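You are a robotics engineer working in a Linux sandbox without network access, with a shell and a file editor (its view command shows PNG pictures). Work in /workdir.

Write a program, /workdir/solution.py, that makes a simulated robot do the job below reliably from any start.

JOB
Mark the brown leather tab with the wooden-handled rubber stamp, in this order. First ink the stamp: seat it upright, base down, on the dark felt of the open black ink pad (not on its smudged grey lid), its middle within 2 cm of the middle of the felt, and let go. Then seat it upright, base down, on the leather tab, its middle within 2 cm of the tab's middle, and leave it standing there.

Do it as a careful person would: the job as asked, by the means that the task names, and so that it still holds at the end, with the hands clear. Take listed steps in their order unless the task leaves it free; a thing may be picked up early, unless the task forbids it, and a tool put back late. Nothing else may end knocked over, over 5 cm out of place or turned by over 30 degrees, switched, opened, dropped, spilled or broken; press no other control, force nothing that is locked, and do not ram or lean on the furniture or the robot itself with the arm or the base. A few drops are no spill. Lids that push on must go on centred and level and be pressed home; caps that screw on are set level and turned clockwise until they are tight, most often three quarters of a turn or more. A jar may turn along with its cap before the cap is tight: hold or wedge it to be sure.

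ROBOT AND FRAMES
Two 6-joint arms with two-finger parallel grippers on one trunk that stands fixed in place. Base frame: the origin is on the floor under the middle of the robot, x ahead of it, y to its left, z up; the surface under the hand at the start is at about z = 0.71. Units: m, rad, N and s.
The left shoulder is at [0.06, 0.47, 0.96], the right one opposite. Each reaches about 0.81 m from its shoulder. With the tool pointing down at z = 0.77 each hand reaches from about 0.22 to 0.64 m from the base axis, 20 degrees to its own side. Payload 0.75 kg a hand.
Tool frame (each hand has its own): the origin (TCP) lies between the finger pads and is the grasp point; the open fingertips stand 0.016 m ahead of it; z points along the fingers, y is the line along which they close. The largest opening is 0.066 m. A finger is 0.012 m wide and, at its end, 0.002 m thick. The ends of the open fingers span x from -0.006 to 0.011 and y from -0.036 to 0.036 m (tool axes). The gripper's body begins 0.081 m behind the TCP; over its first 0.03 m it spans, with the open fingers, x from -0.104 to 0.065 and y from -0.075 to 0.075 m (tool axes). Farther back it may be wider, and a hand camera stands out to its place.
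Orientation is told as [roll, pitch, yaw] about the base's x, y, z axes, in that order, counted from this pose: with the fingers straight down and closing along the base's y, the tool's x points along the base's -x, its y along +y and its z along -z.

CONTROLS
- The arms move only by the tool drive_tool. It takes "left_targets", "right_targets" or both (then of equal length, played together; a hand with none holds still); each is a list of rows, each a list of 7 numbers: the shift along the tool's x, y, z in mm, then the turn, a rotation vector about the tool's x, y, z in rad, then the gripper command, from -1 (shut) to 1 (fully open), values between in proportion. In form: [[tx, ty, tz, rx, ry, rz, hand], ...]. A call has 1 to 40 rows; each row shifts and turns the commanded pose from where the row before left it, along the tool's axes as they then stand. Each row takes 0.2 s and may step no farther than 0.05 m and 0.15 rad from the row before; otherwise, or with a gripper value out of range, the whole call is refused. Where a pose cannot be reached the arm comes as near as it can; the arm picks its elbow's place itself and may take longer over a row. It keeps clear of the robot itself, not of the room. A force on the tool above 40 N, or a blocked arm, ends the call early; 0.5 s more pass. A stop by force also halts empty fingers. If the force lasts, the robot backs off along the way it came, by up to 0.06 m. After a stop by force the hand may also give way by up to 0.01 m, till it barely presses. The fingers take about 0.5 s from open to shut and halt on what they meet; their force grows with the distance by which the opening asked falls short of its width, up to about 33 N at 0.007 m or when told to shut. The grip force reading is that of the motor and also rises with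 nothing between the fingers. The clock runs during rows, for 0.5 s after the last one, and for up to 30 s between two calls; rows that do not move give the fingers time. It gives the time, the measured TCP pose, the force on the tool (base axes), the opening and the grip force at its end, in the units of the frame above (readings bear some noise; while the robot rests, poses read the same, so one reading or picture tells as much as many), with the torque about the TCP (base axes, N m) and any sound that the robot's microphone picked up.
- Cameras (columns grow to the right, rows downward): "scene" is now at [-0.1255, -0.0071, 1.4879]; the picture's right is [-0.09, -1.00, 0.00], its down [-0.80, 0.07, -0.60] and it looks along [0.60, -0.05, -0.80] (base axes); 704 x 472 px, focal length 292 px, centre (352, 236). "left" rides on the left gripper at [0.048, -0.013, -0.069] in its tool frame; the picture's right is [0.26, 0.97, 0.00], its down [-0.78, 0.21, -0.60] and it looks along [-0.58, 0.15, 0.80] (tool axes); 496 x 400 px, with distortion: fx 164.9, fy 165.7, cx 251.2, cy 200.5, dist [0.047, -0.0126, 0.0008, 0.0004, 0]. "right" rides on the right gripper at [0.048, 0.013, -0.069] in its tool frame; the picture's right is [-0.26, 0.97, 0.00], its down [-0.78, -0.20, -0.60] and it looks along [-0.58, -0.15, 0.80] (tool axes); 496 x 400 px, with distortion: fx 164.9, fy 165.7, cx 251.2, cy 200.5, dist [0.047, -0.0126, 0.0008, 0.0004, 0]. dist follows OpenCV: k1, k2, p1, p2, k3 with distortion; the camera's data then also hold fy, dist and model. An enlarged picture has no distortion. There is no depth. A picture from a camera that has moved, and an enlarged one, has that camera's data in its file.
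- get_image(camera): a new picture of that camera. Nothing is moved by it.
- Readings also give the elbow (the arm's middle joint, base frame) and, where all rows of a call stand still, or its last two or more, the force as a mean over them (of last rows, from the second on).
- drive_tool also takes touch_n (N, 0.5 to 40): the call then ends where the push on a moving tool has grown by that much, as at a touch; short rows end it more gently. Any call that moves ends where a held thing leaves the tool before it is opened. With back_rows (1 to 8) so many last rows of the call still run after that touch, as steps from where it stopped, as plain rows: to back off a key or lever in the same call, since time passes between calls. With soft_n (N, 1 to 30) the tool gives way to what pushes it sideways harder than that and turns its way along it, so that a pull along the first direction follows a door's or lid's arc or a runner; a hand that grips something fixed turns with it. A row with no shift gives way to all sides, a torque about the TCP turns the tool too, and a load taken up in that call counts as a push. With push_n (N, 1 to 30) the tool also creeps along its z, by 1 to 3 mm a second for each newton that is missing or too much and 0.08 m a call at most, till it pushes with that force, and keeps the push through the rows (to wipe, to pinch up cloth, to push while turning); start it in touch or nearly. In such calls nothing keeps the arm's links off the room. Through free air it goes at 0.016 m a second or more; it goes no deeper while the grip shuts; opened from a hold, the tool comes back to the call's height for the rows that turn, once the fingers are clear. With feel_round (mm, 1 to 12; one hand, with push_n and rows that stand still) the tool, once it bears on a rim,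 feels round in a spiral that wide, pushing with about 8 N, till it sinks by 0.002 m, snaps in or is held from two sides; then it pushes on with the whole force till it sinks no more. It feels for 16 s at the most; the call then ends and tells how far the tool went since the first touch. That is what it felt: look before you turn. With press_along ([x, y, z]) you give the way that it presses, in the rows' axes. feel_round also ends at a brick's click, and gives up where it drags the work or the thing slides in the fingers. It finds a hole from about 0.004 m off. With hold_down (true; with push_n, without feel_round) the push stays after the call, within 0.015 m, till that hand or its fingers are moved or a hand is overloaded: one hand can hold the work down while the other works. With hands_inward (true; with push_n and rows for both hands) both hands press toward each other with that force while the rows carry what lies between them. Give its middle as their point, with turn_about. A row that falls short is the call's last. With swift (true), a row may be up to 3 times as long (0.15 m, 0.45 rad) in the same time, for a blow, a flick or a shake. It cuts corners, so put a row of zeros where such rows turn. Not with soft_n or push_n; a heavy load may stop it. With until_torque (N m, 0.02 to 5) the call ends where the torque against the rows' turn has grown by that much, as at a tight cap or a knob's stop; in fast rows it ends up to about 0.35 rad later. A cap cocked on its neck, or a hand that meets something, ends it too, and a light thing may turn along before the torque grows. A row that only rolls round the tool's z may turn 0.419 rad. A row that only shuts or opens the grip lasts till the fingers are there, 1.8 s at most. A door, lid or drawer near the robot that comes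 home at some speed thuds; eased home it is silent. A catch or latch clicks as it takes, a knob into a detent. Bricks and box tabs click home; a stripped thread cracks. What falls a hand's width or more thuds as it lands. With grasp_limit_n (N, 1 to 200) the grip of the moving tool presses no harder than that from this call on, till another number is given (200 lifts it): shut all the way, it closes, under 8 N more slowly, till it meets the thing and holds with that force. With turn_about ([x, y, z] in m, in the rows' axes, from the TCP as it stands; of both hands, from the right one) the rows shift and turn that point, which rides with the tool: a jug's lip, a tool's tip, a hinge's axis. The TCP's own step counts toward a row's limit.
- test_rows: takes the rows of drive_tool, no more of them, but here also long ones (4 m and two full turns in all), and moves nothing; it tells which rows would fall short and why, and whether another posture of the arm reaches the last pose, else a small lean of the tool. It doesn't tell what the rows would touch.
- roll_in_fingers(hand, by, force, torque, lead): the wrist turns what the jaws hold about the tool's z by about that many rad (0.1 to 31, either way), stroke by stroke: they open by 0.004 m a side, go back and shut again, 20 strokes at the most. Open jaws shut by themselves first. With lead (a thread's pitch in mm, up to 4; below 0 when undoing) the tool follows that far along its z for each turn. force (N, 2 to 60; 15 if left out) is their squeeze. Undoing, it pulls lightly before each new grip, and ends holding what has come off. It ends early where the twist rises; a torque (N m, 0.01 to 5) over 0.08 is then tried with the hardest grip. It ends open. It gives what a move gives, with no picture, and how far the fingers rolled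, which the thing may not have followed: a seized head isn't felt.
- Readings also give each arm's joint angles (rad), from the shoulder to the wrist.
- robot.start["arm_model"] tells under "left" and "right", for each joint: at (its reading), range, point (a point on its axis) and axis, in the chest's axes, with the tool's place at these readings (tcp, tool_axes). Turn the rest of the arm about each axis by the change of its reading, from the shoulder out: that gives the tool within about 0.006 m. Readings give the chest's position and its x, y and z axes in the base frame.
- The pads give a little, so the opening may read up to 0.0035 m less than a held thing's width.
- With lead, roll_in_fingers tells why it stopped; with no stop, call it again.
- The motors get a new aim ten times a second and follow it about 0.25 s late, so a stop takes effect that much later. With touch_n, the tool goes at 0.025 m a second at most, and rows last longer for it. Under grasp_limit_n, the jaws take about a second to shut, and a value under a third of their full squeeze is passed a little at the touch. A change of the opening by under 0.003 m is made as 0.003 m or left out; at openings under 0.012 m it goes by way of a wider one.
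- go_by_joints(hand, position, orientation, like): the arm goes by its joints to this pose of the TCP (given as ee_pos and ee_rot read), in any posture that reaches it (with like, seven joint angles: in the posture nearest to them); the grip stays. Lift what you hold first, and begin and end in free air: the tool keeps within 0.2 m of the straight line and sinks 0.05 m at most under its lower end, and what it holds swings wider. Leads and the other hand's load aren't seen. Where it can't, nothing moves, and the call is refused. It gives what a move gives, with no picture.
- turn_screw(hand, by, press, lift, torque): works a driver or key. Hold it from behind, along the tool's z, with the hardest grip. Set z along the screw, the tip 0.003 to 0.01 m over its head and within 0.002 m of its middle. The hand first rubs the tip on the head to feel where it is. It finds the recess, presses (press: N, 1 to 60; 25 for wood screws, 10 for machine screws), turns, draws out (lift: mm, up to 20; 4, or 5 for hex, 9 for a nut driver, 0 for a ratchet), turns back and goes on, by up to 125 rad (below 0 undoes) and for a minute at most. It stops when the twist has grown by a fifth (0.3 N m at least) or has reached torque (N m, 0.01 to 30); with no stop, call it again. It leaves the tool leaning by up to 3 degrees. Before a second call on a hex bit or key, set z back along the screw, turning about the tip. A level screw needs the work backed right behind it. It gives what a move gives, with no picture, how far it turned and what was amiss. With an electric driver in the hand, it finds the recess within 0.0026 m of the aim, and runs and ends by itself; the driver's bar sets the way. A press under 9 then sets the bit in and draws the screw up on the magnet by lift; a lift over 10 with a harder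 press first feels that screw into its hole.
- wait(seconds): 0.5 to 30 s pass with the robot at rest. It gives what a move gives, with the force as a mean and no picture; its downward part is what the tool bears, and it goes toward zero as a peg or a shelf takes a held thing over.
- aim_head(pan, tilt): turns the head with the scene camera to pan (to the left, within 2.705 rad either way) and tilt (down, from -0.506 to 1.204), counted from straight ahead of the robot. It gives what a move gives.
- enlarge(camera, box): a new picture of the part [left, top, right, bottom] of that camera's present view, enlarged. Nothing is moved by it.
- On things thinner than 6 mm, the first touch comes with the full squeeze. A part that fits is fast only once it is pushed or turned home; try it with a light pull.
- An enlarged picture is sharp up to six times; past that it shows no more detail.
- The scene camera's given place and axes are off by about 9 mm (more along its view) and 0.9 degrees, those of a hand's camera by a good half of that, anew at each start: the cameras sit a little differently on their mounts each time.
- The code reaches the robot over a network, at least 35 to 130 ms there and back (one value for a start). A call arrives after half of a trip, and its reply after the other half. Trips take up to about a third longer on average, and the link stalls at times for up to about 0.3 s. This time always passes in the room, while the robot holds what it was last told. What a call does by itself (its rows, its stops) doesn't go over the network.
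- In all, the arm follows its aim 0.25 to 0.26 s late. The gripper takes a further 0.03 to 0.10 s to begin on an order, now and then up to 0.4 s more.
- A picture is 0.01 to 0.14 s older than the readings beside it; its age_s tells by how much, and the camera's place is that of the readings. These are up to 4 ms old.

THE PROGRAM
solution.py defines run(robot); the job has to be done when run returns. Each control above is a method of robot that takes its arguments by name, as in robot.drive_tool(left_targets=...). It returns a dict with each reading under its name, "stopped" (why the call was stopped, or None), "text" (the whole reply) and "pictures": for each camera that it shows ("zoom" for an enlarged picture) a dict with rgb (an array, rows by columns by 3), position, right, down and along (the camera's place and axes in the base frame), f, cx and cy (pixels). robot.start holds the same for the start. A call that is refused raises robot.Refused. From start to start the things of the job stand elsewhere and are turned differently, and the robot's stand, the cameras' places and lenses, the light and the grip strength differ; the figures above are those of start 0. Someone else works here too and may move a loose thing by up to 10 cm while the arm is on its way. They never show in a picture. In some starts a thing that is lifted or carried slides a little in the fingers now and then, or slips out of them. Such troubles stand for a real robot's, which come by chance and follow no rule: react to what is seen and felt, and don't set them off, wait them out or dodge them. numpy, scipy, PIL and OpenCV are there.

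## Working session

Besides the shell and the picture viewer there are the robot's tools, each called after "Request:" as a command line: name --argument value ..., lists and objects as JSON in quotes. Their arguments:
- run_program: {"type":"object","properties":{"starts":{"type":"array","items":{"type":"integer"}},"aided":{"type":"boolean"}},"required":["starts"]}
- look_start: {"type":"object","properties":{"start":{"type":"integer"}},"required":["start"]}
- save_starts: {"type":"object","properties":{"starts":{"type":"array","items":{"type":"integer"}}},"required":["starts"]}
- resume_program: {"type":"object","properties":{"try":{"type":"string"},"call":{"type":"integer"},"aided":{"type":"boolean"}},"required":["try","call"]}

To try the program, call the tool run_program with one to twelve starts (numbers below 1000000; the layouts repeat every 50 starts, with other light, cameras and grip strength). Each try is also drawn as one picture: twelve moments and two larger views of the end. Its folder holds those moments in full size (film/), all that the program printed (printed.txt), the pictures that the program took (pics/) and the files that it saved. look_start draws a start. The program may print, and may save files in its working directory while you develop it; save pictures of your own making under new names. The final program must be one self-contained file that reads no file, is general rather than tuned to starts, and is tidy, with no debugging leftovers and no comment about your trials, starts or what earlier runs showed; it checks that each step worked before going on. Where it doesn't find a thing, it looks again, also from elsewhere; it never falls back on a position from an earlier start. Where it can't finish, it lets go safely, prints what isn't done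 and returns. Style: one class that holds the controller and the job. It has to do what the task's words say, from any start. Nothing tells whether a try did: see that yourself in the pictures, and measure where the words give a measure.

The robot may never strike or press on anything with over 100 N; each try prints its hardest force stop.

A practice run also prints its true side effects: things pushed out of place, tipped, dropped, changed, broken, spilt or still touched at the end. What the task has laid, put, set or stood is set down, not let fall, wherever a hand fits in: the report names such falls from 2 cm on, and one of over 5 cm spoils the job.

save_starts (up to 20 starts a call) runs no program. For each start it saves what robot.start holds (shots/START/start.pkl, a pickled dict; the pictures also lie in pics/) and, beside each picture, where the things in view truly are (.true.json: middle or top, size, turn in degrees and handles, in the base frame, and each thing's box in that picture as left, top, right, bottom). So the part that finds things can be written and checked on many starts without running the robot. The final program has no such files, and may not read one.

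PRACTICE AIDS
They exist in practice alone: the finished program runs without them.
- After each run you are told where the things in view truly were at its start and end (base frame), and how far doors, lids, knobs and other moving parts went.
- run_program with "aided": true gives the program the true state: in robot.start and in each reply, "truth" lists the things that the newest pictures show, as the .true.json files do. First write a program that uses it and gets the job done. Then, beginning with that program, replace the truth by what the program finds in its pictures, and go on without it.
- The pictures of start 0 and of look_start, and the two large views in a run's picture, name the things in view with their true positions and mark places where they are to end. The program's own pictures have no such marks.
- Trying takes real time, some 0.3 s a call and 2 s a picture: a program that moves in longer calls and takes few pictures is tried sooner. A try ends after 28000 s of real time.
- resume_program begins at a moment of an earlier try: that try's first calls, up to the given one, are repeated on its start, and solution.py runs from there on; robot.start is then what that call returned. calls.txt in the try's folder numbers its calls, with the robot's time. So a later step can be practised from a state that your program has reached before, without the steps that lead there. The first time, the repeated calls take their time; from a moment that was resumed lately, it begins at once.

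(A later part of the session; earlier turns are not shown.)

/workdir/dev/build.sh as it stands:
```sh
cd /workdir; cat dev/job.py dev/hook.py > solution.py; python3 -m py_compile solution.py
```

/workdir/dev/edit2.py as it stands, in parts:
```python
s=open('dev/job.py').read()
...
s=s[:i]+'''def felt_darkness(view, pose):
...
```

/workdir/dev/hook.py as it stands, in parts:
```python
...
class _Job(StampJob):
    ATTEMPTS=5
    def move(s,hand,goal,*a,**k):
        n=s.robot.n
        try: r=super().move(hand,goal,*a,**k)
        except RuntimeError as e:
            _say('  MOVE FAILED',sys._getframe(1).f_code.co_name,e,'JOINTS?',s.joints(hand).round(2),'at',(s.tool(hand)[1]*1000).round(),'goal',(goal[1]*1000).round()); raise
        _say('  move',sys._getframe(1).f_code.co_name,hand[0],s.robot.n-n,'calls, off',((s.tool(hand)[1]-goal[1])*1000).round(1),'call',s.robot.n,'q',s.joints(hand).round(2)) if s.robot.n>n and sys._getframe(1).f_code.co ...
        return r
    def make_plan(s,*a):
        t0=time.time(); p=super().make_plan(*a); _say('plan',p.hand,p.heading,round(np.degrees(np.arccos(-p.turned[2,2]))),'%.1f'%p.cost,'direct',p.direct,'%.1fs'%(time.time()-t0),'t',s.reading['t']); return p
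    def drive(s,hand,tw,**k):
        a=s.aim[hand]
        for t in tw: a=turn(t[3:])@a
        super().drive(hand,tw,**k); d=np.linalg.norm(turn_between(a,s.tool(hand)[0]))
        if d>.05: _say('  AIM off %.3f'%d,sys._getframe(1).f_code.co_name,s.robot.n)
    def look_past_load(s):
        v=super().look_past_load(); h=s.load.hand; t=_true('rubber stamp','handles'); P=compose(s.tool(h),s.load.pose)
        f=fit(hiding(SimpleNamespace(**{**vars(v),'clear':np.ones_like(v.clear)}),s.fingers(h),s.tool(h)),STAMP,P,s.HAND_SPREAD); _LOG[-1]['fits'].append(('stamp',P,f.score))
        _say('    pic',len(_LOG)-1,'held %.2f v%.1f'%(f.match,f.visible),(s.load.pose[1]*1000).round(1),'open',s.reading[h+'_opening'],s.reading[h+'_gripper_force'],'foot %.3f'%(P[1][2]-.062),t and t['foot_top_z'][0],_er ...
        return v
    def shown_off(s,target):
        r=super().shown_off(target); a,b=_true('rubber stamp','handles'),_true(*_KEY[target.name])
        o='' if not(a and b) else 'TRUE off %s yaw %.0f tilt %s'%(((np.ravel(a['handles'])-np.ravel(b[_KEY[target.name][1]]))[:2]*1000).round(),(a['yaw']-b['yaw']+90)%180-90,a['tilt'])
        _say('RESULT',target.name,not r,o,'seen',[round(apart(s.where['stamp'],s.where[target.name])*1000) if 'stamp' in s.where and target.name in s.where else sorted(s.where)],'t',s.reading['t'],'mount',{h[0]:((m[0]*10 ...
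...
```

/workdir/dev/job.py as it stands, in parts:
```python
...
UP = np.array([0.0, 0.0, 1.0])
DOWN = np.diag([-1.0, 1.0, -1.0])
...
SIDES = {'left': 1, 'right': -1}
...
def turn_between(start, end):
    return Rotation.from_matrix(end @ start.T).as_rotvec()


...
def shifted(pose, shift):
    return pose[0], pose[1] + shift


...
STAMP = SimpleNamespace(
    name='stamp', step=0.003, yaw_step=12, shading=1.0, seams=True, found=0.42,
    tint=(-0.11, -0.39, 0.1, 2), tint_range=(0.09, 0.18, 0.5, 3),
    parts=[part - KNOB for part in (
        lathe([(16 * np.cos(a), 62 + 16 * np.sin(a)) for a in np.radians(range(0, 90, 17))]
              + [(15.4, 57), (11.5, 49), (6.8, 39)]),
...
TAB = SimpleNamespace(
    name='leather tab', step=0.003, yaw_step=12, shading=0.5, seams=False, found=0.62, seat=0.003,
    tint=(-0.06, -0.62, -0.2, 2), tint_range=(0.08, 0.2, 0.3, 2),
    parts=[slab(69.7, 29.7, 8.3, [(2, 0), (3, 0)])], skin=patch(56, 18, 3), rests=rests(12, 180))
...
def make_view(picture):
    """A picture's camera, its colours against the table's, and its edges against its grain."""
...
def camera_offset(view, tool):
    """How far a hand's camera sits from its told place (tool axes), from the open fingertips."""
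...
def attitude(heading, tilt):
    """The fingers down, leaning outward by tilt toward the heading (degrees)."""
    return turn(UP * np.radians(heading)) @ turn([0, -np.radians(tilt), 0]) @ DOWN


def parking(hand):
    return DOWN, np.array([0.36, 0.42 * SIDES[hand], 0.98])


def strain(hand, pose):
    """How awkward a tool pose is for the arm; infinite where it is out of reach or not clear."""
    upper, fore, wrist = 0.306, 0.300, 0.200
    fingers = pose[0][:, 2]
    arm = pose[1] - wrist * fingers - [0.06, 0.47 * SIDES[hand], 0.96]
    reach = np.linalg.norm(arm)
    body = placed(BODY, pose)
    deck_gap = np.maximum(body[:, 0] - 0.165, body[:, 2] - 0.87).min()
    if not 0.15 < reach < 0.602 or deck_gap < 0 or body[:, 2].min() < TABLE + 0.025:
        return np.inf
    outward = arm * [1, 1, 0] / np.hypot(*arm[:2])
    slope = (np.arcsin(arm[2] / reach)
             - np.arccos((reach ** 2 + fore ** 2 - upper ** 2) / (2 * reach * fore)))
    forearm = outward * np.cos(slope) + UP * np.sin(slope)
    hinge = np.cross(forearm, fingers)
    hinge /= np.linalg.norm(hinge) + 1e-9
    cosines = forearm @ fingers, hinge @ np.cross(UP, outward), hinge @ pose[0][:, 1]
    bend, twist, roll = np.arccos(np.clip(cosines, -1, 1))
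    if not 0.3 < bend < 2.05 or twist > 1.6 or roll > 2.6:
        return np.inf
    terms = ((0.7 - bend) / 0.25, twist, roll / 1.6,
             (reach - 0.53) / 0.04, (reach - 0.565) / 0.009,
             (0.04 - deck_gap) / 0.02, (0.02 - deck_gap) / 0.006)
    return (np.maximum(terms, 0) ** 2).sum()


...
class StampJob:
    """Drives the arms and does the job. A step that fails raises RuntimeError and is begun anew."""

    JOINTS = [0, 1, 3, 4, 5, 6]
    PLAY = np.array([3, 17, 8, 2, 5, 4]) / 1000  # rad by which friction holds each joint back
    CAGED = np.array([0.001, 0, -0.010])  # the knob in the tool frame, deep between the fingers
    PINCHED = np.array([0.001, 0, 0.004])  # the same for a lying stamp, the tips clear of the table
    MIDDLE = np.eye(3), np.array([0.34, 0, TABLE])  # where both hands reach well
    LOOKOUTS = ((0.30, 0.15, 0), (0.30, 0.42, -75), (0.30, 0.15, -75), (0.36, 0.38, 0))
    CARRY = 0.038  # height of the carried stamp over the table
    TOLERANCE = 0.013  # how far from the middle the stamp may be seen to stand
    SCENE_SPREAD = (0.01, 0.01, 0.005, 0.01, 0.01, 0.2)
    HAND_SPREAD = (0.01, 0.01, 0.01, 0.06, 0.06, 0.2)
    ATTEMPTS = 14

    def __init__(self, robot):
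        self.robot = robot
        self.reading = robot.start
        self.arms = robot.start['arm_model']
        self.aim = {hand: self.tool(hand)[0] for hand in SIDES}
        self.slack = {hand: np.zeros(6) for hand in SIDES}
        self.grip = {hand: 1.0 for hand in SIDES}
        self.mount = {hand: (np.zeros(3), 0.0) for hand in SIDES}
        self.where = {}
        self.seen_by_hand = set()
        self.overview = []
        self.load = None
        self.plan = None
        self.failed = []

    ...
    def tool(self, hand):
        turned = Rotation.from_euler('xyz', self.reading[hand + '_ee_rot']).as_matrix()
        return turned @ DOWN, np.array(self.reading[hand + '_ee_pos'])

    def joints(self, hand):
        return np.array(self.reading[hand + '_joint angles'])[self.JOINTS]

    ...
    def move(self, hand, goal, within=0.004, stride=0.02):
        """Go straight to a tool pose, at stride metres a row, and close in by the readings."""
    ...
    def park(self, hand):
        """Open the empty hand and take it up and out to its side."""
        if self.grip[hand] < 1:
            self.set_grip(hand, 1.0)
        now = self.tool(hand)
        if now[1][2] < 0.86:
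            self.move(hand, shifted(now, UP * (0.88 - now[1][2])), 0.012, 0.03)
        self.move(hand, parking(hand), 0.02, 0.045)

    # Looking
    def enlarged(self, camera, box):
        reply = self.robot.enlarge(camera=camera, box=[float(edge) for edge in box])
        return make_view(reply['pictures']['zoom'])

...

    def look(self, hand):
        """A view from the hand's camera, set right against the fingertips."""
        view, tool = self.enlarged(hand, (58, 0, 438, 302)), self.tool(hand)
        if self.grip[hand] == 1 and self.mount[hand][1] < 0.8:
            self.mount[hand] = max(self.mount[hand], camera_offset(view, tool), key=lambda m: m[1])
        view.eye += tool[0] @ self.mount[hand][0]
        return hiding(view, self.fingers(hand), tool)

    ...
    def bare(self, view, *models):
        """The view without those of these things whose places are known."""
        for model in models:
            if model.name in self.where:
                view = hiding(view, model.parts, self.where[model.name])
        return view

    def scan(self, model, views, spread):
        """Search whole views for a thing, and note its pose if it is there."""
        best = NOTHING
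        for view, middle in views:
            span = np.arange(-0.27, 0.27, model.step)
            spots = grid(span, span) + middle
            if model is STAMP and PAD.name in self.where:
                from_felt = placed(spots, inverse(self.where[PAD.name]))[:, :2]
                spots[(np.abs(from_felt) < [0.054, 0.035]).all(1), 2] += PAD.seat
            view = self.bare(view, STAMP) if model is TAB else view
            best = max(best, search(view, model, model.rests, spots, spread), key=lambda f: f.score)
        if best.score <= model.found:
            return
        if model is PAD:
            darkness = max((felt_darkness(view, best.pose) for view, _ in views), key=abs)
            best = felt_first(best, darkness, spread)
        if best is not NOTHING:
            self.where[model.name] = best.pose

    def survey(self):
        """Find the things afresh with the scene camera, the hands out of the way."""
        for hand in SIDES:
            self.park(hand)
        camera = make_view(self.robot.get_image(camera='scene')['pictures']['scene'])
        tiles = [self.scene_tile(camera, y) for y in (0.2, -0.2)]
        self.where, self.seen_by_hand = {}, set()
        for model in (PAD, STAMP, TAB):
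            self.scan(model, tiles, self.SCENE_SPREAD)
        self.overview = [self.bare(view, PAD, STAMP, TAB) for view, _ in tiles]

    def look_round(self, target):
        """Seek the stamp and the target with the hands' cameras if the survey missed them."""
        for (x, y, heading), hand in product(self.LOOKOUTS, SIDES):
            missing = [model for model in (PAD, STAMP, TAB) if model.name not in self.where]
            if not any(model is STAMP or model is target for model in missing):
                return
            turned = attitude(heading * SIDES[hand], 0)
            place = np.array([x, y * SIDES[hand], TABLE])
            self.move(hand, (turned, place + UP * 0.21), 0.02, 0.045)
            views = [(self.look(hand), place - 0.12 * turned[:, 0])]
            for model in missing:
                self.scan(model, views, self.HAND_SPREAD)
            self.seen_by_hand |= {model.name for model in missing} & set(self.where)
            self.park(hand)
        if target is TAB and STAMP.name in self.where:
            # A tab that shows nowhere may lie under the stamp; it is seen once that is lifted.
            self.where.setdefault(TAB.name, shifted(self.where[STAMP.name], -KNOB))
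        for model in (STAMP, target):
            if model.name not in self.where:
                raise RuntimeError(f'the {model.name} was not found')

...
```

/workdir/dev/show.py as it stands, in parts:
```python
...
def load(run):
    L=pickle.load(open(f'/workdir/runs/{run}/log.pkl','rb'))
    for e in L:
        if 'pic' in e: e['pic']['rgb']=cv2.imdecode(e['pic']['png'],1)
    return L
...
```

```bash
cd /workdir; export OMP_NUM_THREADS=1; python3 dev/cover.py "((0.28, 0.15, 0),(0.27,0.06,-90),(0.27, 0.32, -90),(0.30, 0.42, -75), (0.30, 0.15, -75), (0.36, 0.38, 0))" | head -14
python3 - <<'EOF'
p='/workdir/dev/job.py'; s=open(p).read()
def rep(a,b):
    global s
    assert s.count(a)==1,(a,s.count(a)); s=s.replace(a,b)
rep("""        now = self.tool(hand)
        if now[1][2] < 0.86:
            self.move(hand, shifted(now, UP * (0.88 - now[1][2])), 0.012, 0.03)
        self.move(hand, parking(hand), 0.02, 0.045)
""","""        now, goal = self.tool(hand), parking(hand)
        if now[1][2] < 0.86:
            now = shifted(now, UP * (0.88 - now[1][2]))
            self.move(hand, now, 0.012, 0.03)
        with suppress(RuntimeError):
            if np.linalg.norm(turn_between(now[0], DOWN)) > 2.4:
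                # The short way round may wind the wrist up, so the hand first faces along its arm.
                x, y, _ = now[1] - shoulder(hand)
                halfway = attitude(np.degrees(np.arctan2(y, x)), 0), (now[1] + goal[1]) / 2
                self.move(hand, halfway, 0.02, 0.045)
            self.move(hand, goal, 0.02, 0.045)
            if np.abs(self.joints(hand) - np.take(self.PARKED, self.JOINTS)).max() < 1:
                return
        self.reading = self.robot.go_by_joints(hand=hand, position=goal[1].tolist(),
                                               orientation=[0, 0, 0], like=self.PARKED)
        self.aim[hand], self.slack[hand] = DOWN, np.zeros(6)
""")
rep("""def parking(hand):
""","""def shoulder(hand):
    return np.array([0.06, 0.47 * SIDES[hand], 0.96])


def parking(hand):
""")
rep("wrist * fingers - [0.06, 0.47 * SIDES[hand], 0.96]","wrist * fingers - shoulder(hand)")
rep("""    CAGED = ""","""    PARKED = [0.17, -0.1, 0, 2.0, 0, 1.25, 0.17]  # the joints at the parking pose
    CAGED = """)
rep("""    def scan(self, model, views, spread):
        \"\"\"Search whole views for a thing, and note its pose if it is there.\"\"\"
""","""    def scan(self, model, views, spread, doubt=0.0):
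        \"\"\"Search whole views for a thing, and note its pose if it is there.

        The stamp's base looks much like the tab; doubt is how far off its noted place it may show.
        \"\"\"
""")
rep("""            view = self.bare(view, STAMP) if model is TAB else view
""","""            if model is TAB and STAMP.name in self.where:
                from_stamp = np.linalg.norm((spots - self.where[STAMP.name][1])[:, :2], axis=1)
                view, spots = self.bare(view, STAMP), spots[from_stamp >= doubt]
""")
rep("self.scan(model, views, self.HAND_SPREAD)","self.scan(model, views, self.HAND_SPREAD, doubt=0.06)")
rep("""        for hand in SIDES:
            self.park(hand)
        camera = """,""" 
""".strip()+"""        for hand in SIDES:
            self.park(hand)
            if self.mount[hand][1] == 0:
                self.look(hand)  # out here, nothing dark lies behind the fingertips
        camera = """)
open(p,'w').write(s)
EOF
python3 - <<'EOF'
import pickle,sys; sys.path.insert(0,'/workdir/dev')
L=pickle.load(open('/workdir/runs/023_start210/log.pkl','rb'))
for e in L:
    if e['cam']=='scene': print(e['r']['left_joint angles'],e['r']['right_joint angles'])
EOF
```

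```text
[(np.float64(0.4), np.float64(0.5)), (np.float64(0.1), np.float64(0.7)), (np.float64(0.4), np.float64(1.1)), (np.float64(0.5), np.float64(1.0)), (np.float64(0.1), np.float64(0.5)), (np.float64(0.0), np.float64(0.0))]
      y [0.48 0.44 0.4  0.36 0.32 0.28 0.24 0.2  0.16 0.12 0.08 0.04 0.  ]
stamp	0.2	.6	 3	 3	 1	 1	 0	 0	 0	 0	 1	 1	 1	 2
stamp	0.23	.7	 3	 3	 1	 0	 0	 0	 0	 0	 0	 0	 0	 1
stamp	0.26	 3	 3	 2	 0	 0	 0	 0	 0	 0	 0	 0	 0	 0
stamp	0.3	 3	 3	 0	 0	 0	 0	 0	 0	 0	 0	 0	 0	 0
stamp	0.36	 3	 3	 2	 2	 1	 1	 1	 0	 0	 0	 1	 1	 2
stamp	0.42	 3	 3	 2	 2	 1	 1	 0	 0	 0	 0	 1	 1	 2
stamp	0.48	 3	 3	 5	 5	 2	 0	 0	 0	 0	 0	 0	 1	 2
stamp	0.54	 5	 3	 5	 5	 0	 0	 0	 0	 0	 0	 0	 4	 1
leath	0.2	 1	 1	 1	 1	 0	 0	 0	 0	 0	 1	 1	 1	 1
leath	0.23	 1	 1	 1	 0	 0	 0	 0	 0	 0	 0	 0	 0	 1
leath	0.26	 1	 1	 0	 0	 0	 0	 0	 0	 0	 0	 0	 0	 0
leath	0.3	 1	 0	 0	 0	 0	 0	 0	 0	 0	 0	 0	 0	 0
[0.141, -0.143, 0.0, 2.0, 0.021, 1.286, 0.136] [0.159, -0.136, 0.0, 1.991, 0.01, 1.286, 0.152]
[0.141, -0.143, 0.0, 2.0, 0.021, 1.286, 0.136] [0.159, -0.136, 0.0, 1.991, 0.01, 1.286, 0.152]
[0.166, -0.138, 0.0, 2.011, 0.005, 1.286, 0.159] [0.152, -0.154, 0.0, 1.998, 0.014, 1.283, 0.147]
[0.166, -0.138, 0.0, 2.011, 0.005, 1.286, 0.159] [0.152, -0.154, 0.0, 1.998, 0.014, 1.283, 0.147]
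[0.159, -0.148, 0.0, 2.002, 0.007, 1.29, 0.162] [0.161, -0.15, 0.0, 2.021, 0.007, 1.278, 0.157]
[0.159, -0.148, 0.0, 2.002, 0.007, 1.29, 0.162] [0.161, -0.15, 0.0, 2.021, 0.007, 1.278, 0.157]
[0.159, -0.152, 0.0, 2.002, 0.007, 1.29, 0.164] [0.18, -0.136, 0.0, 1.988, -0.005, 1.286, 0.175]
[0.159, -0.152, 0.0, 2.002, 0.007, 1.29, 0.164] [0.18, -0.136, 0.0, 1.988, -0.005, 1.286, 0.175]
```

```bash
cd /workdir; export OMP_NUM_THREADS=1; python3 - <<'EOF'
p='/workdir/dev/job.py'; s=open(p).read()
def rep(a,b):
    global s
    assert s.count(a)==1,(a,s.count(a)); s=s.replace(a,b)
rep("""            if np.abs(self.joints(hand) - np.take(self.PARKED, self.JOINTS)).max() < 1:
                return
        self.reading = self.robot.go_by_joints(hand=hand, position=goal[1].tolist(),
                                               orientation=[0, 0, 0], like=self.PARKED)
        self.aim[hand], self.slack[hand] = DOWN, np.zeros(6)
""","""        if np.abs(self.joints(hand) - np.take(self.PARKED, self.JOINTS)).max() > 0.5:
            self.reading = self.robot.go_by_joints(hand=hand, position=goal[1].tolist(),
                                                   orientation=[0, 0, 0], like=self.PARKED)
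            self.aim[hand], self.slack[hand] = DOWN, np.zeros(6)
        self.move(hand, goal, 0.02, 0.045)
""")
rep("[0.17, -0.1, 0, 2.0, 0, 1.25, 0.17]","[0.16, -0.14, 0, 2.0, 0, 1.29, 0.16]")
rep("""    LOOKOUTS = ((0.30, 0.15, 0), (0.30, 0.42, -75), (0.30, 0.15, -75), (0.36, 0.38, 0))
""","""    LOOKOUTS = ((0.28, 0.15, 0), (0.27, 0.06, -90), (0.30, 0.42, -75), (0.30, 0.15, -75),
                (0.36, 0.38, 0))  # x, y and heading of the left hand; the right one mirrors them
""")
open(p,'w').write(s)
EOF
awk 'length>100' dev/job.py; python3 dev/cover.py | head -6
cat > dev/mounts.py <<'EOF'
import sys,glob,pickle; sys.path.insert(0,'/workdir/dev')
from job import *
np.set_printoptions(suppress=True,linewidth=200)
def tool(r,h): return Rotation.from_euler('xyz',r[h+'_ee_rot']).as_matrix()@DOWN,np.array(r[h+'_ee_pos'])
out=[]
for f in sys.argv[1:]:
    L=pickle.load(open(f'/workdir/runs/{f}/log.pkl','rb'))
    for h in SIDES:
        R=[]
        for i,e in enumerate(L[:45]):
            if e['cam']==h and e['r'][h+'_opening']>.0645:
                p=dict(e['pic']); p['rgb']=cv2.imdecode(p['png'],1); R.append((*camera_offset(make_view(p),tool(e['r'],h)),e['tag']))
        if R:
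            b=max(R,key=lambda r:r[1])
            if b[1]>.8: out+=[(r[1],1000*np.linalg.norm(r[0]-b[0]),1000*np.linalg.norm(b[0]),f,h,r[2]) for r in R]
for lo,hi in((0,.3),(.3,.4),(.4,.5),(.5,.6),(.6,.7),(.7,.8),(.8,1)):
    a=np.array([o[1] for o in out if lo<=o[0]<hi])
    if len(a): print(lo,hi,len(a),'err median %.1f max %.1f'%(np.median(a),a.max()),'over 6 mm:',(a>6).sum())
print('true size max',max(o[2] for o in out))
print('parked',[(round(float(o[0]),2),round(o[1],1)) for o in out if o[5]=='survey'])
EOF
python3 dev/mounts.py $(cd runs; ls -d 018_* 020_* 021_* 023_*); sh dev/build.sh; tail -12 runs/022_start196/calls.txt | head -3
```

```text
[(np.float64(0.4), np.float64(0.5)), (np.float64(0.1), np.float64(0.7)), (np.float64(0.5), np.float64(1.0)), (np.float64(0.1), np.float64(0.5)), (np.float64(0.0), np.float64(0.0))]
      y [0.48 0.44 0.4  0.36 0.32 0.28 0.24 0.2  0.16 0.12 0.08 0.04 0.  ]
stamp	0.2	.6	 2	 2	 1	 1	 0	 0	 0	 0	 1	 1	 1	.7
stamp	0.23	.7	 2	 2	 1	 0	 0	 0	 0	 0	 0	 0	 0	 1
stamp	0.26	 2	 2	 2	 0	 0	 0	 0	 0	 0	 0	 0	 0	 0
stamp	0.3	 2	 2	 0	 0	 0	 0	 0	 0	 0	 0	 0	 0	 0
0 0.3 1 err median 31.3 max 31.3 over 6 mm: 1
0.3 0.4 1 err median 20.3 max 20.3 over 6 mm: 1
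0.4 0.5 10 err median 28.1 max 33.9 over 6 mm: 10
0.5 0.6 6 err median 8.7 max 32.2 over 6 mm: 6
0.6 0.7 16 err median 6.7 max 8.9 over 6 mm: 12
0.7 0.8 15 err median 0.8 max 4.3 over 6 mm: 0
0.8 1 99 err median 0.6 max 4.1 over 6 mm: 0
true size max 13.21857432765585
parked []
91 133.4 s drive_tool
92 134.4 s drive_tool
93 135.6 s drive_tool
```

```bash
cd /workdir; python3 - <<'EOF'
p='/workdir/dev/job.py'; s=open(p).read()
def rep(a,b):
    global s
    assert s.count(a)==1,(a,s.count(a)); s=s.replace(a,b)
rep("""        self.mount = {hand: (np.zeros(3), 0.0) for hand in SIDES}
""","""        self.mount = {hand: (np.zeros(3), 0.6) for hand in SIDES}  # camera offset, match to beat
""")
rep("""        view, tool = self.enlarged(hand, (58, 0, 438, 302)), self.tool(hand)
        if self.grip[hand] == 1 and self.mount[hand][1] < 0.8:
""","""        view, tool = self.enlarged(hand, (58, 0, 438, 302)), self.tool(hand)
        if self.grip[hand] == 1 and not self.calibrated(hand):
""")
rep("""    def look(self, hand):
""","""    def calibrated(self, hand):
        return self.mount[hand][1] >= 0.8

    def look(self, hand):
""")
rep("""            if self.mount[hand][1] == 0:
                self.look(hand)  # out here, nothing dark lies behind the fingertips
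""","""            if not self.calibrated(hand):
                self.look(hand)  # out here the dark fingertips show well
""")
open(p,'w').write(s)
h=open('/workdir/dev/hook.py').read().replace("ATTEMPTS=5","ATTEMPTS=7"); open('/workdir/dev/hook.py','w').write(h)
EOF
awk 'length>100' dev/job.py; sh dev/build.sh
```

```text
(no output)
```

Request:
run_program --starts '[196,210,246,260]' --aided true

```text
start 196: the program ran to its end; ended at 138 s after 102 calls; force stops 0; side effects: none; picture: runs/024_start196/film.png
truly, at the start (base frame, m): rubber stamp middle [0.402, 0.181, 0.749], turned -90.0 degrees; ink pad top [0.271, 0.004, 0.724], turned 160.0 degrees; middle of the leather tab top [0.236, -0.194, 0.713], turned -32.0 degrees; snap tray middle [0.532, 0.173, 0.734], turned -90.0 degrees; snap fastener middle [0.489, -0.118, 0.712], turned -53.0 degrees; snap fastener middle [0.478, -0.101, 0.712], turned -56.0 degrees; ink pad middle [0.259, -0.03, 0.718], turned 160.0 degrees; leather tab middle [0.236, -0.194, 0.712], turned -122.0 degrees; snap fastener middle [0.511, -0.12, 0.712], turned -86.0 degrees; snap fastener middle [0.499, -0.101, 0.712], turned -85.0 degrees; zip bag middle [0.496, -0.041, 0.711], its own corners [[0.458, -0.079, 0.711], [0.516, -0.091, 0.711], [0.534, -0.008, 0.711], [0.475, 0.004, 0.711]], 100% lying open; zip bag middle [0.537, 0.374, 0.742], its own corners [[0.543, 0.436, 0.738], [0.482, 0.404, 0.746], [0.528, 0.314, 0.739], [0.59, 0.349, 0.745]], 100% lying open; zip bag middle [0.514, 0.41, 0.741], its own corners [[0.463, 0.457, 0.749], [0.457, 0.372, 0.732], [0.561, 0.363, 0.747], [0.568, 0.448, 0.739]], 100% lying open; zip bag middle [0.595, 0.375, 0.741], its own corners [[0.639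, 0.413, 0.734], [0.57, 0.428, 0.739], [0.551, 0.34, 0.749], [0.621, 0.327, 0.753]], 100% lying open; shank button middle [0.662, -0.089, 0.714], turned -45.0 degrees; zip bag middle [0.598, 0.417, 0.74], its own corners [[0.534, 0.441, 0.744], [0.548, 0.372, 0.743], [0.657, 0.393, 0.737], [0.642, 0.46, 0.752]], 100% lying open
truly, at the end (base frame, m): rubber stamp middle [0.238, -0.197, 0.752], turned 58.0 degrees; ink pad top [0.271, 0.004, 0.724], turned 160.0 degrees; middle of the leather tab top [0.236, -0.194, 0.713], turned -32.0 degrees; zip bag middle [0.476, 0.473, 0.741], its own corners [[0.532, 0.484, 0.737], [0.482, 0.532, 0.746], [0.42, 0.465, 0.746], [0.474, 0.419, 0.746]], 100% lying open; zip bag middle [0.514, 0.41, 0.741], its own corners [[0.463, 0.457, 0.749], [0.457, 0.372, 0.732], [0.561, 0.363, 0.747], [0.568, 0.448, 0.739]], 100% lying open; zip bag middle [0.502, 0.476, 0.742], its own corners [[0.492, 0.414, 0.743], [0.555, 0.442, 0.744], [0.513, 0.536, 0.741], [0.451, 0.503, 0.751]], 100% lying open; zip bag middle [0.537, 0.374, 0.742], its own corners [[0.543, 0.436, 0.738], [0.482, 0.404, 0.746], [0.528, 0.314, 0.739], [0.59, 0.349, 0.745]], 100% lying open; zip bag middle [0.515, 0.525, 0.742], its own corners [[0.54, 0.464, 0.739], [0.58, 0.532, 0.74], [0.492, 0.583, 0.751], [0.455, 0.514, 0.751]], 100% lying open; zip bag middle [0.507, 0.554, 0.738], its own corners [[0.509, 0.492, 0.736], [0.565, 0.534, 0.738], [0.508, 0.61, 0.725], [0.453, 0.566, 0.724]], 97% lying open; zip bag middle [0.55, 0.495, 0.74], its own corners [[0.553, 0.428, 0.738], [0.615, 0.48, 0.74], [0.549, 0.559, 0.747], [0.489, 0.505, 0.741]], 100% lying open; bag wad middle [0.554, 0.436, 0.726], turned -93.0 degrees; bag wad middle [0.554, 0.514, 0.726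], turned -87.0 degrees; zip bag middle [0.598, 0.417, 0.74], its own corners [[0.534, 0.441, 0.744], [0.548, 0.372, 0.743], [0.657, 0.393, 0.737], [0.642, 0.46, 0.752]], 100% lying open; zip bag middle [0.595, 0.375, 0.741], its own corners [[0.639, 0.413, 0.734], [0.57, 0.428, 0.739], [0.551, 0.34, 0.749], [0.621, 0.327, 0.753]], 100% lying open; zip bag middle [0.572, 0.551, 0.743], its own corners [[0.532, 0.592, 0.748], [0.519, 0.533, 0.743], [0.607, 0.512, 0.743], [0.62, 0.571, 0.738]], 100% lying open; zip bag middle [0.6, 0.489, 0.741], its own corners [[0.6, 0.552, 0.737], [0.541, 0.513, 0.744], [0.597, 0.43, 0.737], [0.656, 0.47, 0.748]], 100% lying open
The stamp stands on the ink pad.
The stamp stands on the leather tab.

start 210: the program ran to its end; ended at 139 s after 88 calls; force stops 0; side effects: none; picture: runs/024_start210/film.png
truly, at the start (base frame, m): rubber stamp middle [0.468, 0.11, 0.749], turned -90.0 degrees; ink pad top [0.241, 0.014, 0.724], turned -107.0 degrees; middle of the leather tab top [0.439, -0.236, 0.713], turned 62.0 degrees; leather tab middle [0.439, -0.236, 0.712], turned -28.0 degrees; ink pad middle [0.276, 0.003, 0.718], turned -107.0 degrees; snap fastener middle [0.539, -0.167, 0.712], turned -53.0 degrees; snap fastener middle [0.561, -0.17, 0.712], turned -86.0 degrees; zip bag middle [0.546, -0.091, 0.711], its own corners [[0.508, -0.129, 0.711], [0.566, -0.141, 0.711], [0.584, -0.058, 0.711], [0.525, -0.045, 0.711]], 100% lying open; snap tray middle [0.582, 0.124, 0.734], turned -90.0 degrees; shank button middle [0.712, -0.139, 0.714], turned -45.0 degrees; shank button middle [0.71, -0.121, 0.714], turned 34.0 degrees; zip bag middle [0.587, 0.324, 0.742], its own corners [[0.593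, 0.386, 0.738], [0.532, 0.354, 0.746], [0.578, 0.265, 0.739], [0.64, 0.299, 0.745]], 100% lying open; zip bag middle [0.564, 0.36, 0.741], its own corners [[0.513, 0.407, 0.749], [0.507, 0.322, 0.732], [0.611, 0.313, 0.747], [0.617, 0.398, 0.739]], 100% lying open
truly, at the end (base frame, m): rubber stamp middle [0.443, -0.24, 0.752], turned 153.0 degrees; ink pad top [0.241, 0.014, 0.724], turned -107.0 degrees; middle of the leather tab top [0.439, -0.236, 0.713], turned 62.0 degrees; zip bag middle [0.526, 0.423, 0.741], its own corners [[0.582, 0.434, 0.737], [0.532, 0.482, 0.746], [0.47, 0.415, 0.746], [0.524, 0.369, 0.746]], 100% lying open; zip bag middle [0.552, 0.426, 0.742], its own corners [[0.542, 0.364, 0.743], [0.605, 0.392, 0.744], [0.563, 0.486, 0.741], [0.501, 0.453, 0.751]], 100% lying open; zip bag middle [0.564, 0.36, 0.741], its own corners [[0.513, 0.407, 0.749], [0.507, 0.322, 0.732], [0.611, 0.313, 0.747], [0.617, 0.398, 0.739]], 100% lying open; zip bag middle [0.565, 0.475, 0.742], its own corners [[0.59, 0.414, 0.739], [0.63, 0.483, 0.74], [0.542, 0.533, 0.751], [0.505, 0.464, 0.751]], 100% lying open; zip bag middle [0.557, 0.504, 0.738], its own corners [[0.559, 0.443, 0.736], [0.615, 0.484, 0.738], [0.558, 0.56, 0.725], [0.503, 0.516, 0.724]], 97% lying open; leather tab middle [0.439, -0.236, 0.712], turned -28.0 degrees; zip bag middle [0.6, 0.445, 0.74], its own corners [[0.603, 0.378, 0.738], [0.665, 0.43, 0.74], [0.599, 0.509, 0.747], [0.539, 0.455, 0.741]], 100% lying open; zip bag middle [0.587, 0.324, 0.742], its own corners [[0.593, 0.386, 0.738], [0.532, 0.354, 0.746], [0.578, 0.265, 0.739], [0.64, 0.299, 0.745]], 100% lying open; bag wad middle [0.604, 0.386, 0.726], turned -93.0 degrees; bag wad middle [0.604, 0.464, 0.726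], turned -87.0 degrees; zip bag middle [0.621, 0.501, 0.743], its own corners [[0.582, 0.542, 0.748], [0.569, 0.483, 0.743], [0.657, 0.462, 0.743], [0.67, 0.521, 0.738]], 100% lying open; zip bag middle [0.65, 0.44, 0.741], its own corners [[0.65, 0.503, 0.737], [0.591, 0.463, 0.744], [0.647, 0.38, 0.737], [0.706, 0.42, 0.748]], 100% lying open; zip bag middle [0.648, 0.368, 0.74], its own corners [[0.584, 0.391, 0.744], [0.597, 0.322, 0.743], [0.706, 0.343, 0.737], [0.692, 0.41, 0.752]], 100% lying open
The stamp stands on the ink pad.
The stamp stands on the leather tab.

start 246: the program ran to its end; ended at 144 s after 95 calls; force stops 0; side effects: none; picture: runs/024_start246/film.png
truly, at the start (base frame, m): rubber stamp middle [0.402, 0.181, 0.749], turned -90.0 degrees; ink pad top [0.271, 0.004, 0.724], turned 160.0 degrees; middle of the leather tab top [0.236, -0.194, 0.713], turned -32.0 degrees; ink pad middle [0.259, -0.03, 0.718], turned 160.0 degrees; leather tab middle [0.236, -0.194, 0.712], turned -122.0 degrees; snap fastener middle [0.478, -0.101, 0.712], turned -55.0 degrees; snap fastener middle [0.489, -0.117, 0.712], turned -53.0 degrees; snap fastener middle [0.499, -0.1, 0.712], turned -85.0 degrees; zip bag middle [0.496, -0.041, 0.711], its own corners [[0.458, -0.079, 0.711], [0.516, -0.091, 0.711], [0.534, -0.008, 0.711], [0.475, 0.005, 0.711]], 100% lying open; snap tray middle [0.532, 0.174, 0.734], turned -90.0 degrees; zip bag middle [0.537, 0.374, 0.742], its own corners [[0.543, 0.436, 0.738], [0.482, 0.404, 0.746], [0.528, 0.315, 0.739], [0.59, 0.349, 0.745]], 100% lying open; zip bag middle [0.514, 0.41, 0.741], its own corners [[0.463, 0.457, 0.749], [0.457, 0.372, 0.732], [0.561, 0.363, 0.747],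 [0.567, 0.448, 0.739]], 100% lying open
truly, at the end (base frame, m): rubber stamp middle [0.237, -0.195, 0.752], turned 59.0 degrees; ink pad top [0.271, 0.004, 0.724], turned 160.0 degrees; middle of the leather tab top [0.236, -0.194, 0.713], turned -32.0 degrees; zip bag middle [0.476, 0.473, 0.741], its own corners [[0.532, 0.484, 0.737], [0.482, 0.532, 0.746], [0.42, 0.465, 0.746], [0.474, 0.419, 0.746]], 100% lying open; zip bag middle [0.514, 0.41, 0.741], its own corners [[0.463, 0.457, 0.749], [0.457, 0.372, 0.732], [0.561, 0.363, 0.747], [0.567, 0.448, 0.739]], 100% lying open; zip bag middle [0.502, 0.476, 0.742], its own corners [[0.492, 0.414, 0.743], [0.555, 0.442, 0.744], [0.513, 0.536, 0.741], [0.451, 0.503, 0.751]], 100% lying open; zip bag middle [0.537, 0.374, 0.742], its own corners [[0.543, 0.436, 0.738], [0.482, 0.404, 0.746], [0.528, 0.315, 0.739], [0.59, 0.349, 0.745]], 100% lying open; zip bag middle [0.515, 0.525, 0.742], its own corners [[0.54, 0.464, 0.739], [0.58, 0.533, 0.74], [0.492, 0.583, 0.751], [0.455, 0.514, 0.751]], 100% lying open; zip bag middle [0.507, 0.554, 0.738], its own corners [[0.509, 0.493, 0.736], [0.565, 0.534, 0.738], [0.508, 0.61, 0.725], [0.453, 0.566, 0.724]], 97% lying open; zip bag middle [0.55, 0.495, 0.74], its own corners [[0.553, 0.428, 0.738], [0.615, 0.48, 0.74], [0.549, 0.559, 0.747], [0.489, 0.505, 0.741]], 100% lying open; bag wad middle [0.554, 0.436, 0.726], turned -93.0 degrees; bag wad middle [0.554, 0.514, 0.726], turned -87.0 degrees; zip bag middle [0.598, 0.418, 0.74], its own corners [[0.534, 0.441, 0.744], [0.547, 0.372, 0.743], [0.656, 0.393, 0.737], [0.642, 0.46, 0.752]], 100% lying open; zip bag middle [0.594, 0.375, 0.741], its own corners [[0.639, 0.413, 0.734], [0.57, 0.428, 0.739], [0.551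, 0.34, 0.749], [0.621, 0.327, 0.753]], 100% lying open; zip bag middle [0.571, 0.551, 0.743], its own corners [[0.532, 0.592, 0.748], [0.519, 0.533, 0.743], [0.607, 0.512, 0.743], [0.62, 0.571, 0.738]], 100% lying open; zip bag middle [0.6, 0.49, 0.741], its own corners [[0.6, 0.553, 0.737], [0.541, 0.513, 0.744], [0.597, 0.43, 0.737], [0.656, 0.47, 0.748]], 100% lying open
The stamp stands on the ink pad.
The stamp stands on the leather tab.

start 260: the program ran to its end; ended at 138 s after 87 calls; force stops 0; side effects: none; picture: runs/024_start260/film.png
truly, at the start (base frame, m): rubber stamp middle [0.468, 0.11, 0.749], turned -90.0 degrees; ink pad top [0.241, 0.014, 0.724], turned -107.0 degrees; middle of the leather tab top [0.439, -0.236, 0.713], turned 62.0 degrees; leather tab middle [0.439, -0.236, 0.712], turned -28.0 degrees; snap fastener middle [0.528, -0.151, 0.712], turned -56.0 degrees; snap fastener middle [0.539, -0.168, 0.712], turned -53.0 degrees; snap fastener middle [0.549, -0.151, 0.712], turned -85.0 degrees; snap fastener middle [0.561, -0.17, 0.712], turned -86.0 degrees; zip bag middle [0.546, -0.091, 0.711], its own corners [[0.508, -0.129, 0.711], [0.566, -0.141, 0.711], [0.584, -0.058, 0.711], [0.525, -0.046, 0.711]], 100% lying open; snap fastener middle [0.593, -0.117, 0.712], turned -64.0 degrees; shirt button middle [0.619, -0.137, 0.711], turned -6.0 degrees; shirt button middle [0.632, -0.161, 0.711], turned -41.0 degrees; snap tray middle [0.582, 0.123, 0.734], turned -90.0 degrees; ink pad middle [0.276, 0.003, 0.718], turned -107.0 degrees; shirt button middle [0.653, -0.146, 0.711], turned -82.0 degrees; shirt button middle [0.655, -0.094, 0.711], turned -61.0 degrees
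truly, at the end (base frame, m): rubber stamp middle [0.442, -0.238, 0.752], turned 152.0 degrees; ink pad top [0.241, 0.014, 0.724], turned -107.0 degrees; middle of the leather tab top [0.439, -0.236, 0.713], turned 62.0 degrees; zip bag middle [0.526, 0.423, 0.741], its own corners [[0.582, 0.434, 0.737], [0.532, 0.482, 0.746], [0.47, 0.414, 0.746], [0.524, 0.369, 0.746]], 100% lying open; zip bag middle [0.552, 0.426, 0.742], its own corners [[0.542, 0.364, 0.743], [0.605, 0.392, 0.744], [0.563, 0.486, 0.741], [0.501, 0.453, 0.751]], 100% lying open; zip bag middle [0.564, 0.36, 0.741], its own corners [[0.513, 0.407, 0.749], [0.507, 0.322, 0.732], [0.611, 0.313, 0.747], [0.618, 0.398, 0.739]], 100% lying open; zip bag middle [0.565, 0.475, 0.742], its own corners [[0.59, 0.414, 0.739], [0.63, 0.482, 0.74], [0.542, 0.533, 0.751], [0.505, 0.464, 0.751]], 100% lying open; zip bag middle [0.557, 0.504, 0.738], its own corners [[0.559, 0.442, 0.736], [0.615, 0.484, 0.738], [0.558, 0.56, 0.725], [0.503, 0.516, 0.724]], 97% lying open; leather tab middle [0.439, -0.236, 0.712], turned -28.0 degrees; zip bag middle [0.6, 0.445, 0.74], its own corners [[0.603, 0.378, 0.738], [0.665, 0.43, 0.74], [0.599, 0.509, 0.747], [0.539, 0.455, 0.741]], 100% lying open; zip bag middle [0.587, 0.324, 0.742], its own corners [[0.593, 0.386, 0.738], [0.532, 0.354, 0.746], [0.578, 0.264, 0.739], [0.64, 0.299, 0.745]], 100% lying open; bag wad middle [0.604, 0.464, 0.726], turned -87.0 degrees; bag wad middle [0.604, 0.386, 0.726], turned -93.0 degrees; zip bag middle [0.621, 0.501, 0.743], its own corners [[0.582, 0.542, 0.748], [0.569, 0.483, 0.743], [0.657, 0.462, 0.743], [0.67, 0.521, 0.738]], 100% lying open; zip bag middle [0.65, 0.439, 0.741], its own corners [[0.65, 0.502, 0.737],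 [0.591, 0.463, 0.744], [0.647, 0.38, 0.737], [0.706, 0.42, 0.748]], 100% lying open; zip bag middle [0.648, 0.367, 0.74], its own corners [[0.584, 0.391, 0.744], [0.598, 0.322, 0.743], [0.707, 0.343, 0.737], [0.692, 0.41, 0.752]], 100% lying open
The stamp stands on the ink pad.
The stamp stands on the leather tab.
```

Request:
resume_program --try "022_start196" --call 92 --aided true

```text
start 196: the program ran to its end; ended at 418 s after 188 calls; force stops 0; side effects: none; picture: runs/025_start196/film.png
truly, at the start (base frame, m): rubber stamp middle [0.402, 0.181, 0.749], turned -90.0 degrees; ink pad top [0.271, 0.004, 0.724], turned 160.0 degrees; middle of the leather tab top [0.236, -0.194, 0.713], turned -32.0 degrees; snap tray middle [0.532, 0.173, 0.734], turned -90.0 degrees; snap fastener middle [0.489, -0.118, 0.712], turned -53.0 degrees; snap fastener middle [0.478, -0.101, 0.712], turned -56.0 degrees; ink pad middle [0.259, -0.03, 0.718], turned 160.0 degrees; leather tab middle [0.236, -0.194, 0.712], turned -122.0 degrees; snap fastener middle [0.511, -0.12, 0.712], turned -86.0 degrees; snap fastener middle [0.499, -0.101, 0.712], turned -85.0 degrees; zip bag middle [0.496, -0.041, 0.711], its own corners [[0.458, -0.079, 0.711], [0.516, -0.091, 0.711], [0.534, -0.008, 0.711], [0.475, 0.004, 0.711]], 100% lying open; zip bag middle [0.537, 0.374, 0.742], its own corners [[0.543, 0.436, 0.738], [0.482, 0.404, 0.746], [0.528, 0.314, 0.739], [0.59, 0.349, 0.745]], 100% lying open; zip bag middle [0.514, 0.41, 0.741], its own corners [[0.463, 0.457, 0.749], [0.457, 0.372, 0.732], [0.561, 0.363, 0.747], [0.568, 0.448, 0.739]], 100% lying open; zip bag middle [0.595, 0.375, 0.741], its own corners [[0.639, 0.413, 0.734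], [0.57, 0.428, 0.739], [0.551, 0.34, 0.749], [0.621, 0.327, 0.753]], 100% lying open; shank button middle [0.662, -0.089, 0.714], turned -45.0 degrees; zip bag middle [0.598, 0.417, 0.74], its own corners [[0.534, 0.441, 0.744], [0.548, 0.372, 0.743], [0.657, 0.393, 0.737], [0.642, 0.46, 0.752]], 100% lying open
truly, at the end (base frame, m): rubber stamp middle [0.235, -0.2, 0.752], turned 57.0 degrees; ink pad top [0.271, 0.004, 0.724], turned 160.0 degrees; middle of the leather tab top [0.236, -0.194, 0.713], turned -32.0 degrees; zip bag middle [0.476, 0.473, 0.741], its own corners [[0.532, 0.484, 0.737], [0.482, 0.532, 0.746], [0.42, 0.465, 0.746], [0.474, 0.419, 0.746]], 100% lying open; zip bag middle [0.502, 0.476, 0.742], its own corners [[0.492, 0.414, 0.743], [0.555, 0.442, 0.744], [0.513, 0.536, 0.741], [0.451, 0.503, 0.751]], 100% lying open; zip bag middle [0.514, 0.41, 0.741], its own corners [[0.463, 0.457, 0.749], [0.457, 0.372, 0.732], [0.561, 0.363, 0.747], [0.568, 0.448, 0.739]], 100% lying open; zip bag middle [0.537, 0.374, 0.742], its own corners [[0.543, 0.436, 0.738], [0.482, 0.404, 0.746], [0.528, 0.314, 0.739], [0.59, 0.349, 0.745]], 100% lying open; zip bag middle [0.515, 0.525, 0.742], its own corners [[0.54, 0.464, 0.739], [0.58, 0.532, 0.74], [0.492, 0.583, 0.751], [0.455, 0.514, 0.751]], 100% lying open; zip bag middle [0.507, 0.554, 0.738], its own corners [[0.509, 0.492, 0.736], [0.565, 0.534, 0.738], [0.508, 0.61, 0.725], [0.453, 0.566, 0.724]], 97% lying open; zip bag middle [0.55, 0.495, 0.74], its own corners [[0.553, 0.428, 0.738], [0.615, 0.48, 0.74], [0.549, 0.559, 0.747], [0.489, 0.505, 0.741]], 100% lying open; bag wad middle [0.554, 0.436, 0.726], turned -93.0 degrees; bag wad middle [0.554, 0.514, 0.726], turned -87.0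 degrees; zip bag middle [0.598, 0.417, 0.74], its own corners [[0.534, 0.441, 0.744], [0.548, 0.372, 0.743], [0.657, 0.393, 0.737], [0.642, 0.46, 0.752]], 100% lying open; zip bag middle [0.595, 0.375, 0.741], its own corners [[0.639, 0.413, 0.734], [0.57, 0.428, 0.739], [0.551, 0.34, 0.749], [0.621, 0.327, 0.753]], 100% lying open; zip bag middle [0.572, 0.551, 0.743], its own corners [[0.532, 0.592, 0.748], [0.519, 0.533, 0.743], [0.607, 0.512, 0.743], [0.62, 0.571, 0.738]], 100% lying open; zip bag middle [0.6, 0.489, 0.741], its own corners [[0.6, 0.552, 0.737], [0.541, 0.513, 0.744], [0.597, 0.43, 0.737], [0.656, 0.47, 0.748]], 100% lying open
The stamp stands on the ink pad.
Beginning the step anew: the leather tab is out of reach with this grip.
The stamp stands on the leather tab.
```

```bash
cd /workdir; cp dev/job.py solution.py; cp dev/job.py dev/job_v7.py; for r in runs/024_* runs/025_*; do echo $r; grep -h "RESULT\|FAILED\|STOP" $r/trace.txt | sed 's/array//g; s/seen.*t [0-9.]* mount//' | cut -c1-170; done; grep -c go_by_joints runs/02[45]_*/calls.txt; grep "^plan\|leather tab [0-9]" runs/025_start196/trace.txt | cut -c1-120
```

```text
runs/024_start196
RESULT ink pad True TRUE off [-1.  2.] yaw -1 tilt 0  {'l': (([-5. ,  0.3,  5.2]), 0.87), 'r': (([ 4.1,  1.2, -4.8]), 0.96)}
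RESULT leather tab True TRUE off [ 2. -3.] yaw 0 tilt 0  {'l': (([-5. ,  0.3,  5.2]), 0.87), 'r': (([ 4.1,  1.2, -4.8]), 0.96)}
runs/024_start210
RESULT ink pad True TRUE off [-1. -3.] yaw 1 tilt 0  {'l': (([1.5, 1.4, 1.1]), 0.93), 'r': (([-4. ,  0.4,  4.8]), 0.96)}
RESULT leather tab True TRUE off [ 4. -4.] yaw 1 tilt 0  {'l': (([1.5, 1.4, 1.1]), 0.93), 'r': (([-4. ,  0.4,  4.8]), 0.96)}
runs/024_start246
RESULT ink pad True TRUE off [3. 7.] yaw 0 tilt 0  {'l': (([ 1.8, -2.1, -2.4]), 0.84), 'r': (([ 1.6, -4.2, -2.1]), 0.94)}
RESULT leather tab True TRUE off [ 1. -1.] yaw 1 tilt 0  {'l': (([ 1.8, -2.1, -2.4]), 0.84), 'r': (([ 1.6, -4.2, -2.1]), 0.94)}
runs/024_start260
RESULT ink pad True TRUE off [0. 0.] yaw 0 tilt 0  {'l': (([-1.5,  0.3,  5. ]), 0.91), 'r': (([-5. ,  1.4,  6.4]), 0.93)}
RESULT leather tab True TRUE off [ 3. -2.] yaw 0 tilt 0  {'l': (([-1.5,  0.3,  5. ]), 0.91), 'r': (([-5. ,  1.4,  6.4]), 0.93)}
runs/025_start196
RESULT ink pad True TRUE off [2. 1.] yaw 1 tilt 0  {'l': (([-4.9,  0.9,  4.9]), 0.85), 'r': (([ 4.1,  0.2, -5. ]), 0.96)}
RESULT leather tab True TRUE off [-1. -6.] yaw -1 tilt 0  {'l': (([-4.9,  0.9,  4.9]), 0.85), 'r': (([ 4.1,  0.2, -5. ]), 0.96)}
runs/024_start196/calls.txt:0
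runs/024_start210/calls.txt:0
runs/024_start246/calls.txt:0
runs/024_start260/calls.txt:0
runs/025_start196/calls.txt:0
plan right 150 32 13.9 direct False 0.1s t 146.9
plan right 150 32 8.1 direct False 0.2s t 172.1
plan left -75 16 4.5 direct True 0.3s t 209.2
plan left -75 16 -1.9 direct True 0.3s t 230.7
plan left -75 16 -2.0 direct True 0.2s t 232.2
    pic 25 leather tab 15 0.92 v1.0 [ 236. -204.  712.] err [  0. -10.   3.] yaw -1 lean 1/0 1.0s
plan right 105 16 23.9 direct True 0.1s t 295.5
plan right 105 16 5.6 direct True 0.2s t 300.9
plan right 105 16 5.9 direct True 0.1s t 302.3
    pic 32 leather tab 9 0.93 v1.0 [ 239. -202.  712.] err [ 3. -8.  3.] yaw -0 lean 1/0 0.1s
    pic 38 leather tab 15 0.92 v1.0 [ 236. -204.  712.] err [  0. -10.   3.] yaw -1 lean 1/0 1.0s
plan right 105 16 25.2 direct True 0.1s t 372.7
plan right 75 16 6.1 direct True 0.2s t 378.1
plan right 75 16 4.2 direct True 0.2s t 380.4
    pic 45 leather tab 9 0.92 v1.0 [ 237. -201.  710.] err [ 1. -7.  1.] yaw -0 lean 1/0 0.2s
```

```bash
cd /workdir && cmp solution.py dev/job.py && echo same && wc -l solution.py && ls
```

```text
same
954 solution.py
__pycache__
dev
pics
runs
shots
solution.py
start0
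```

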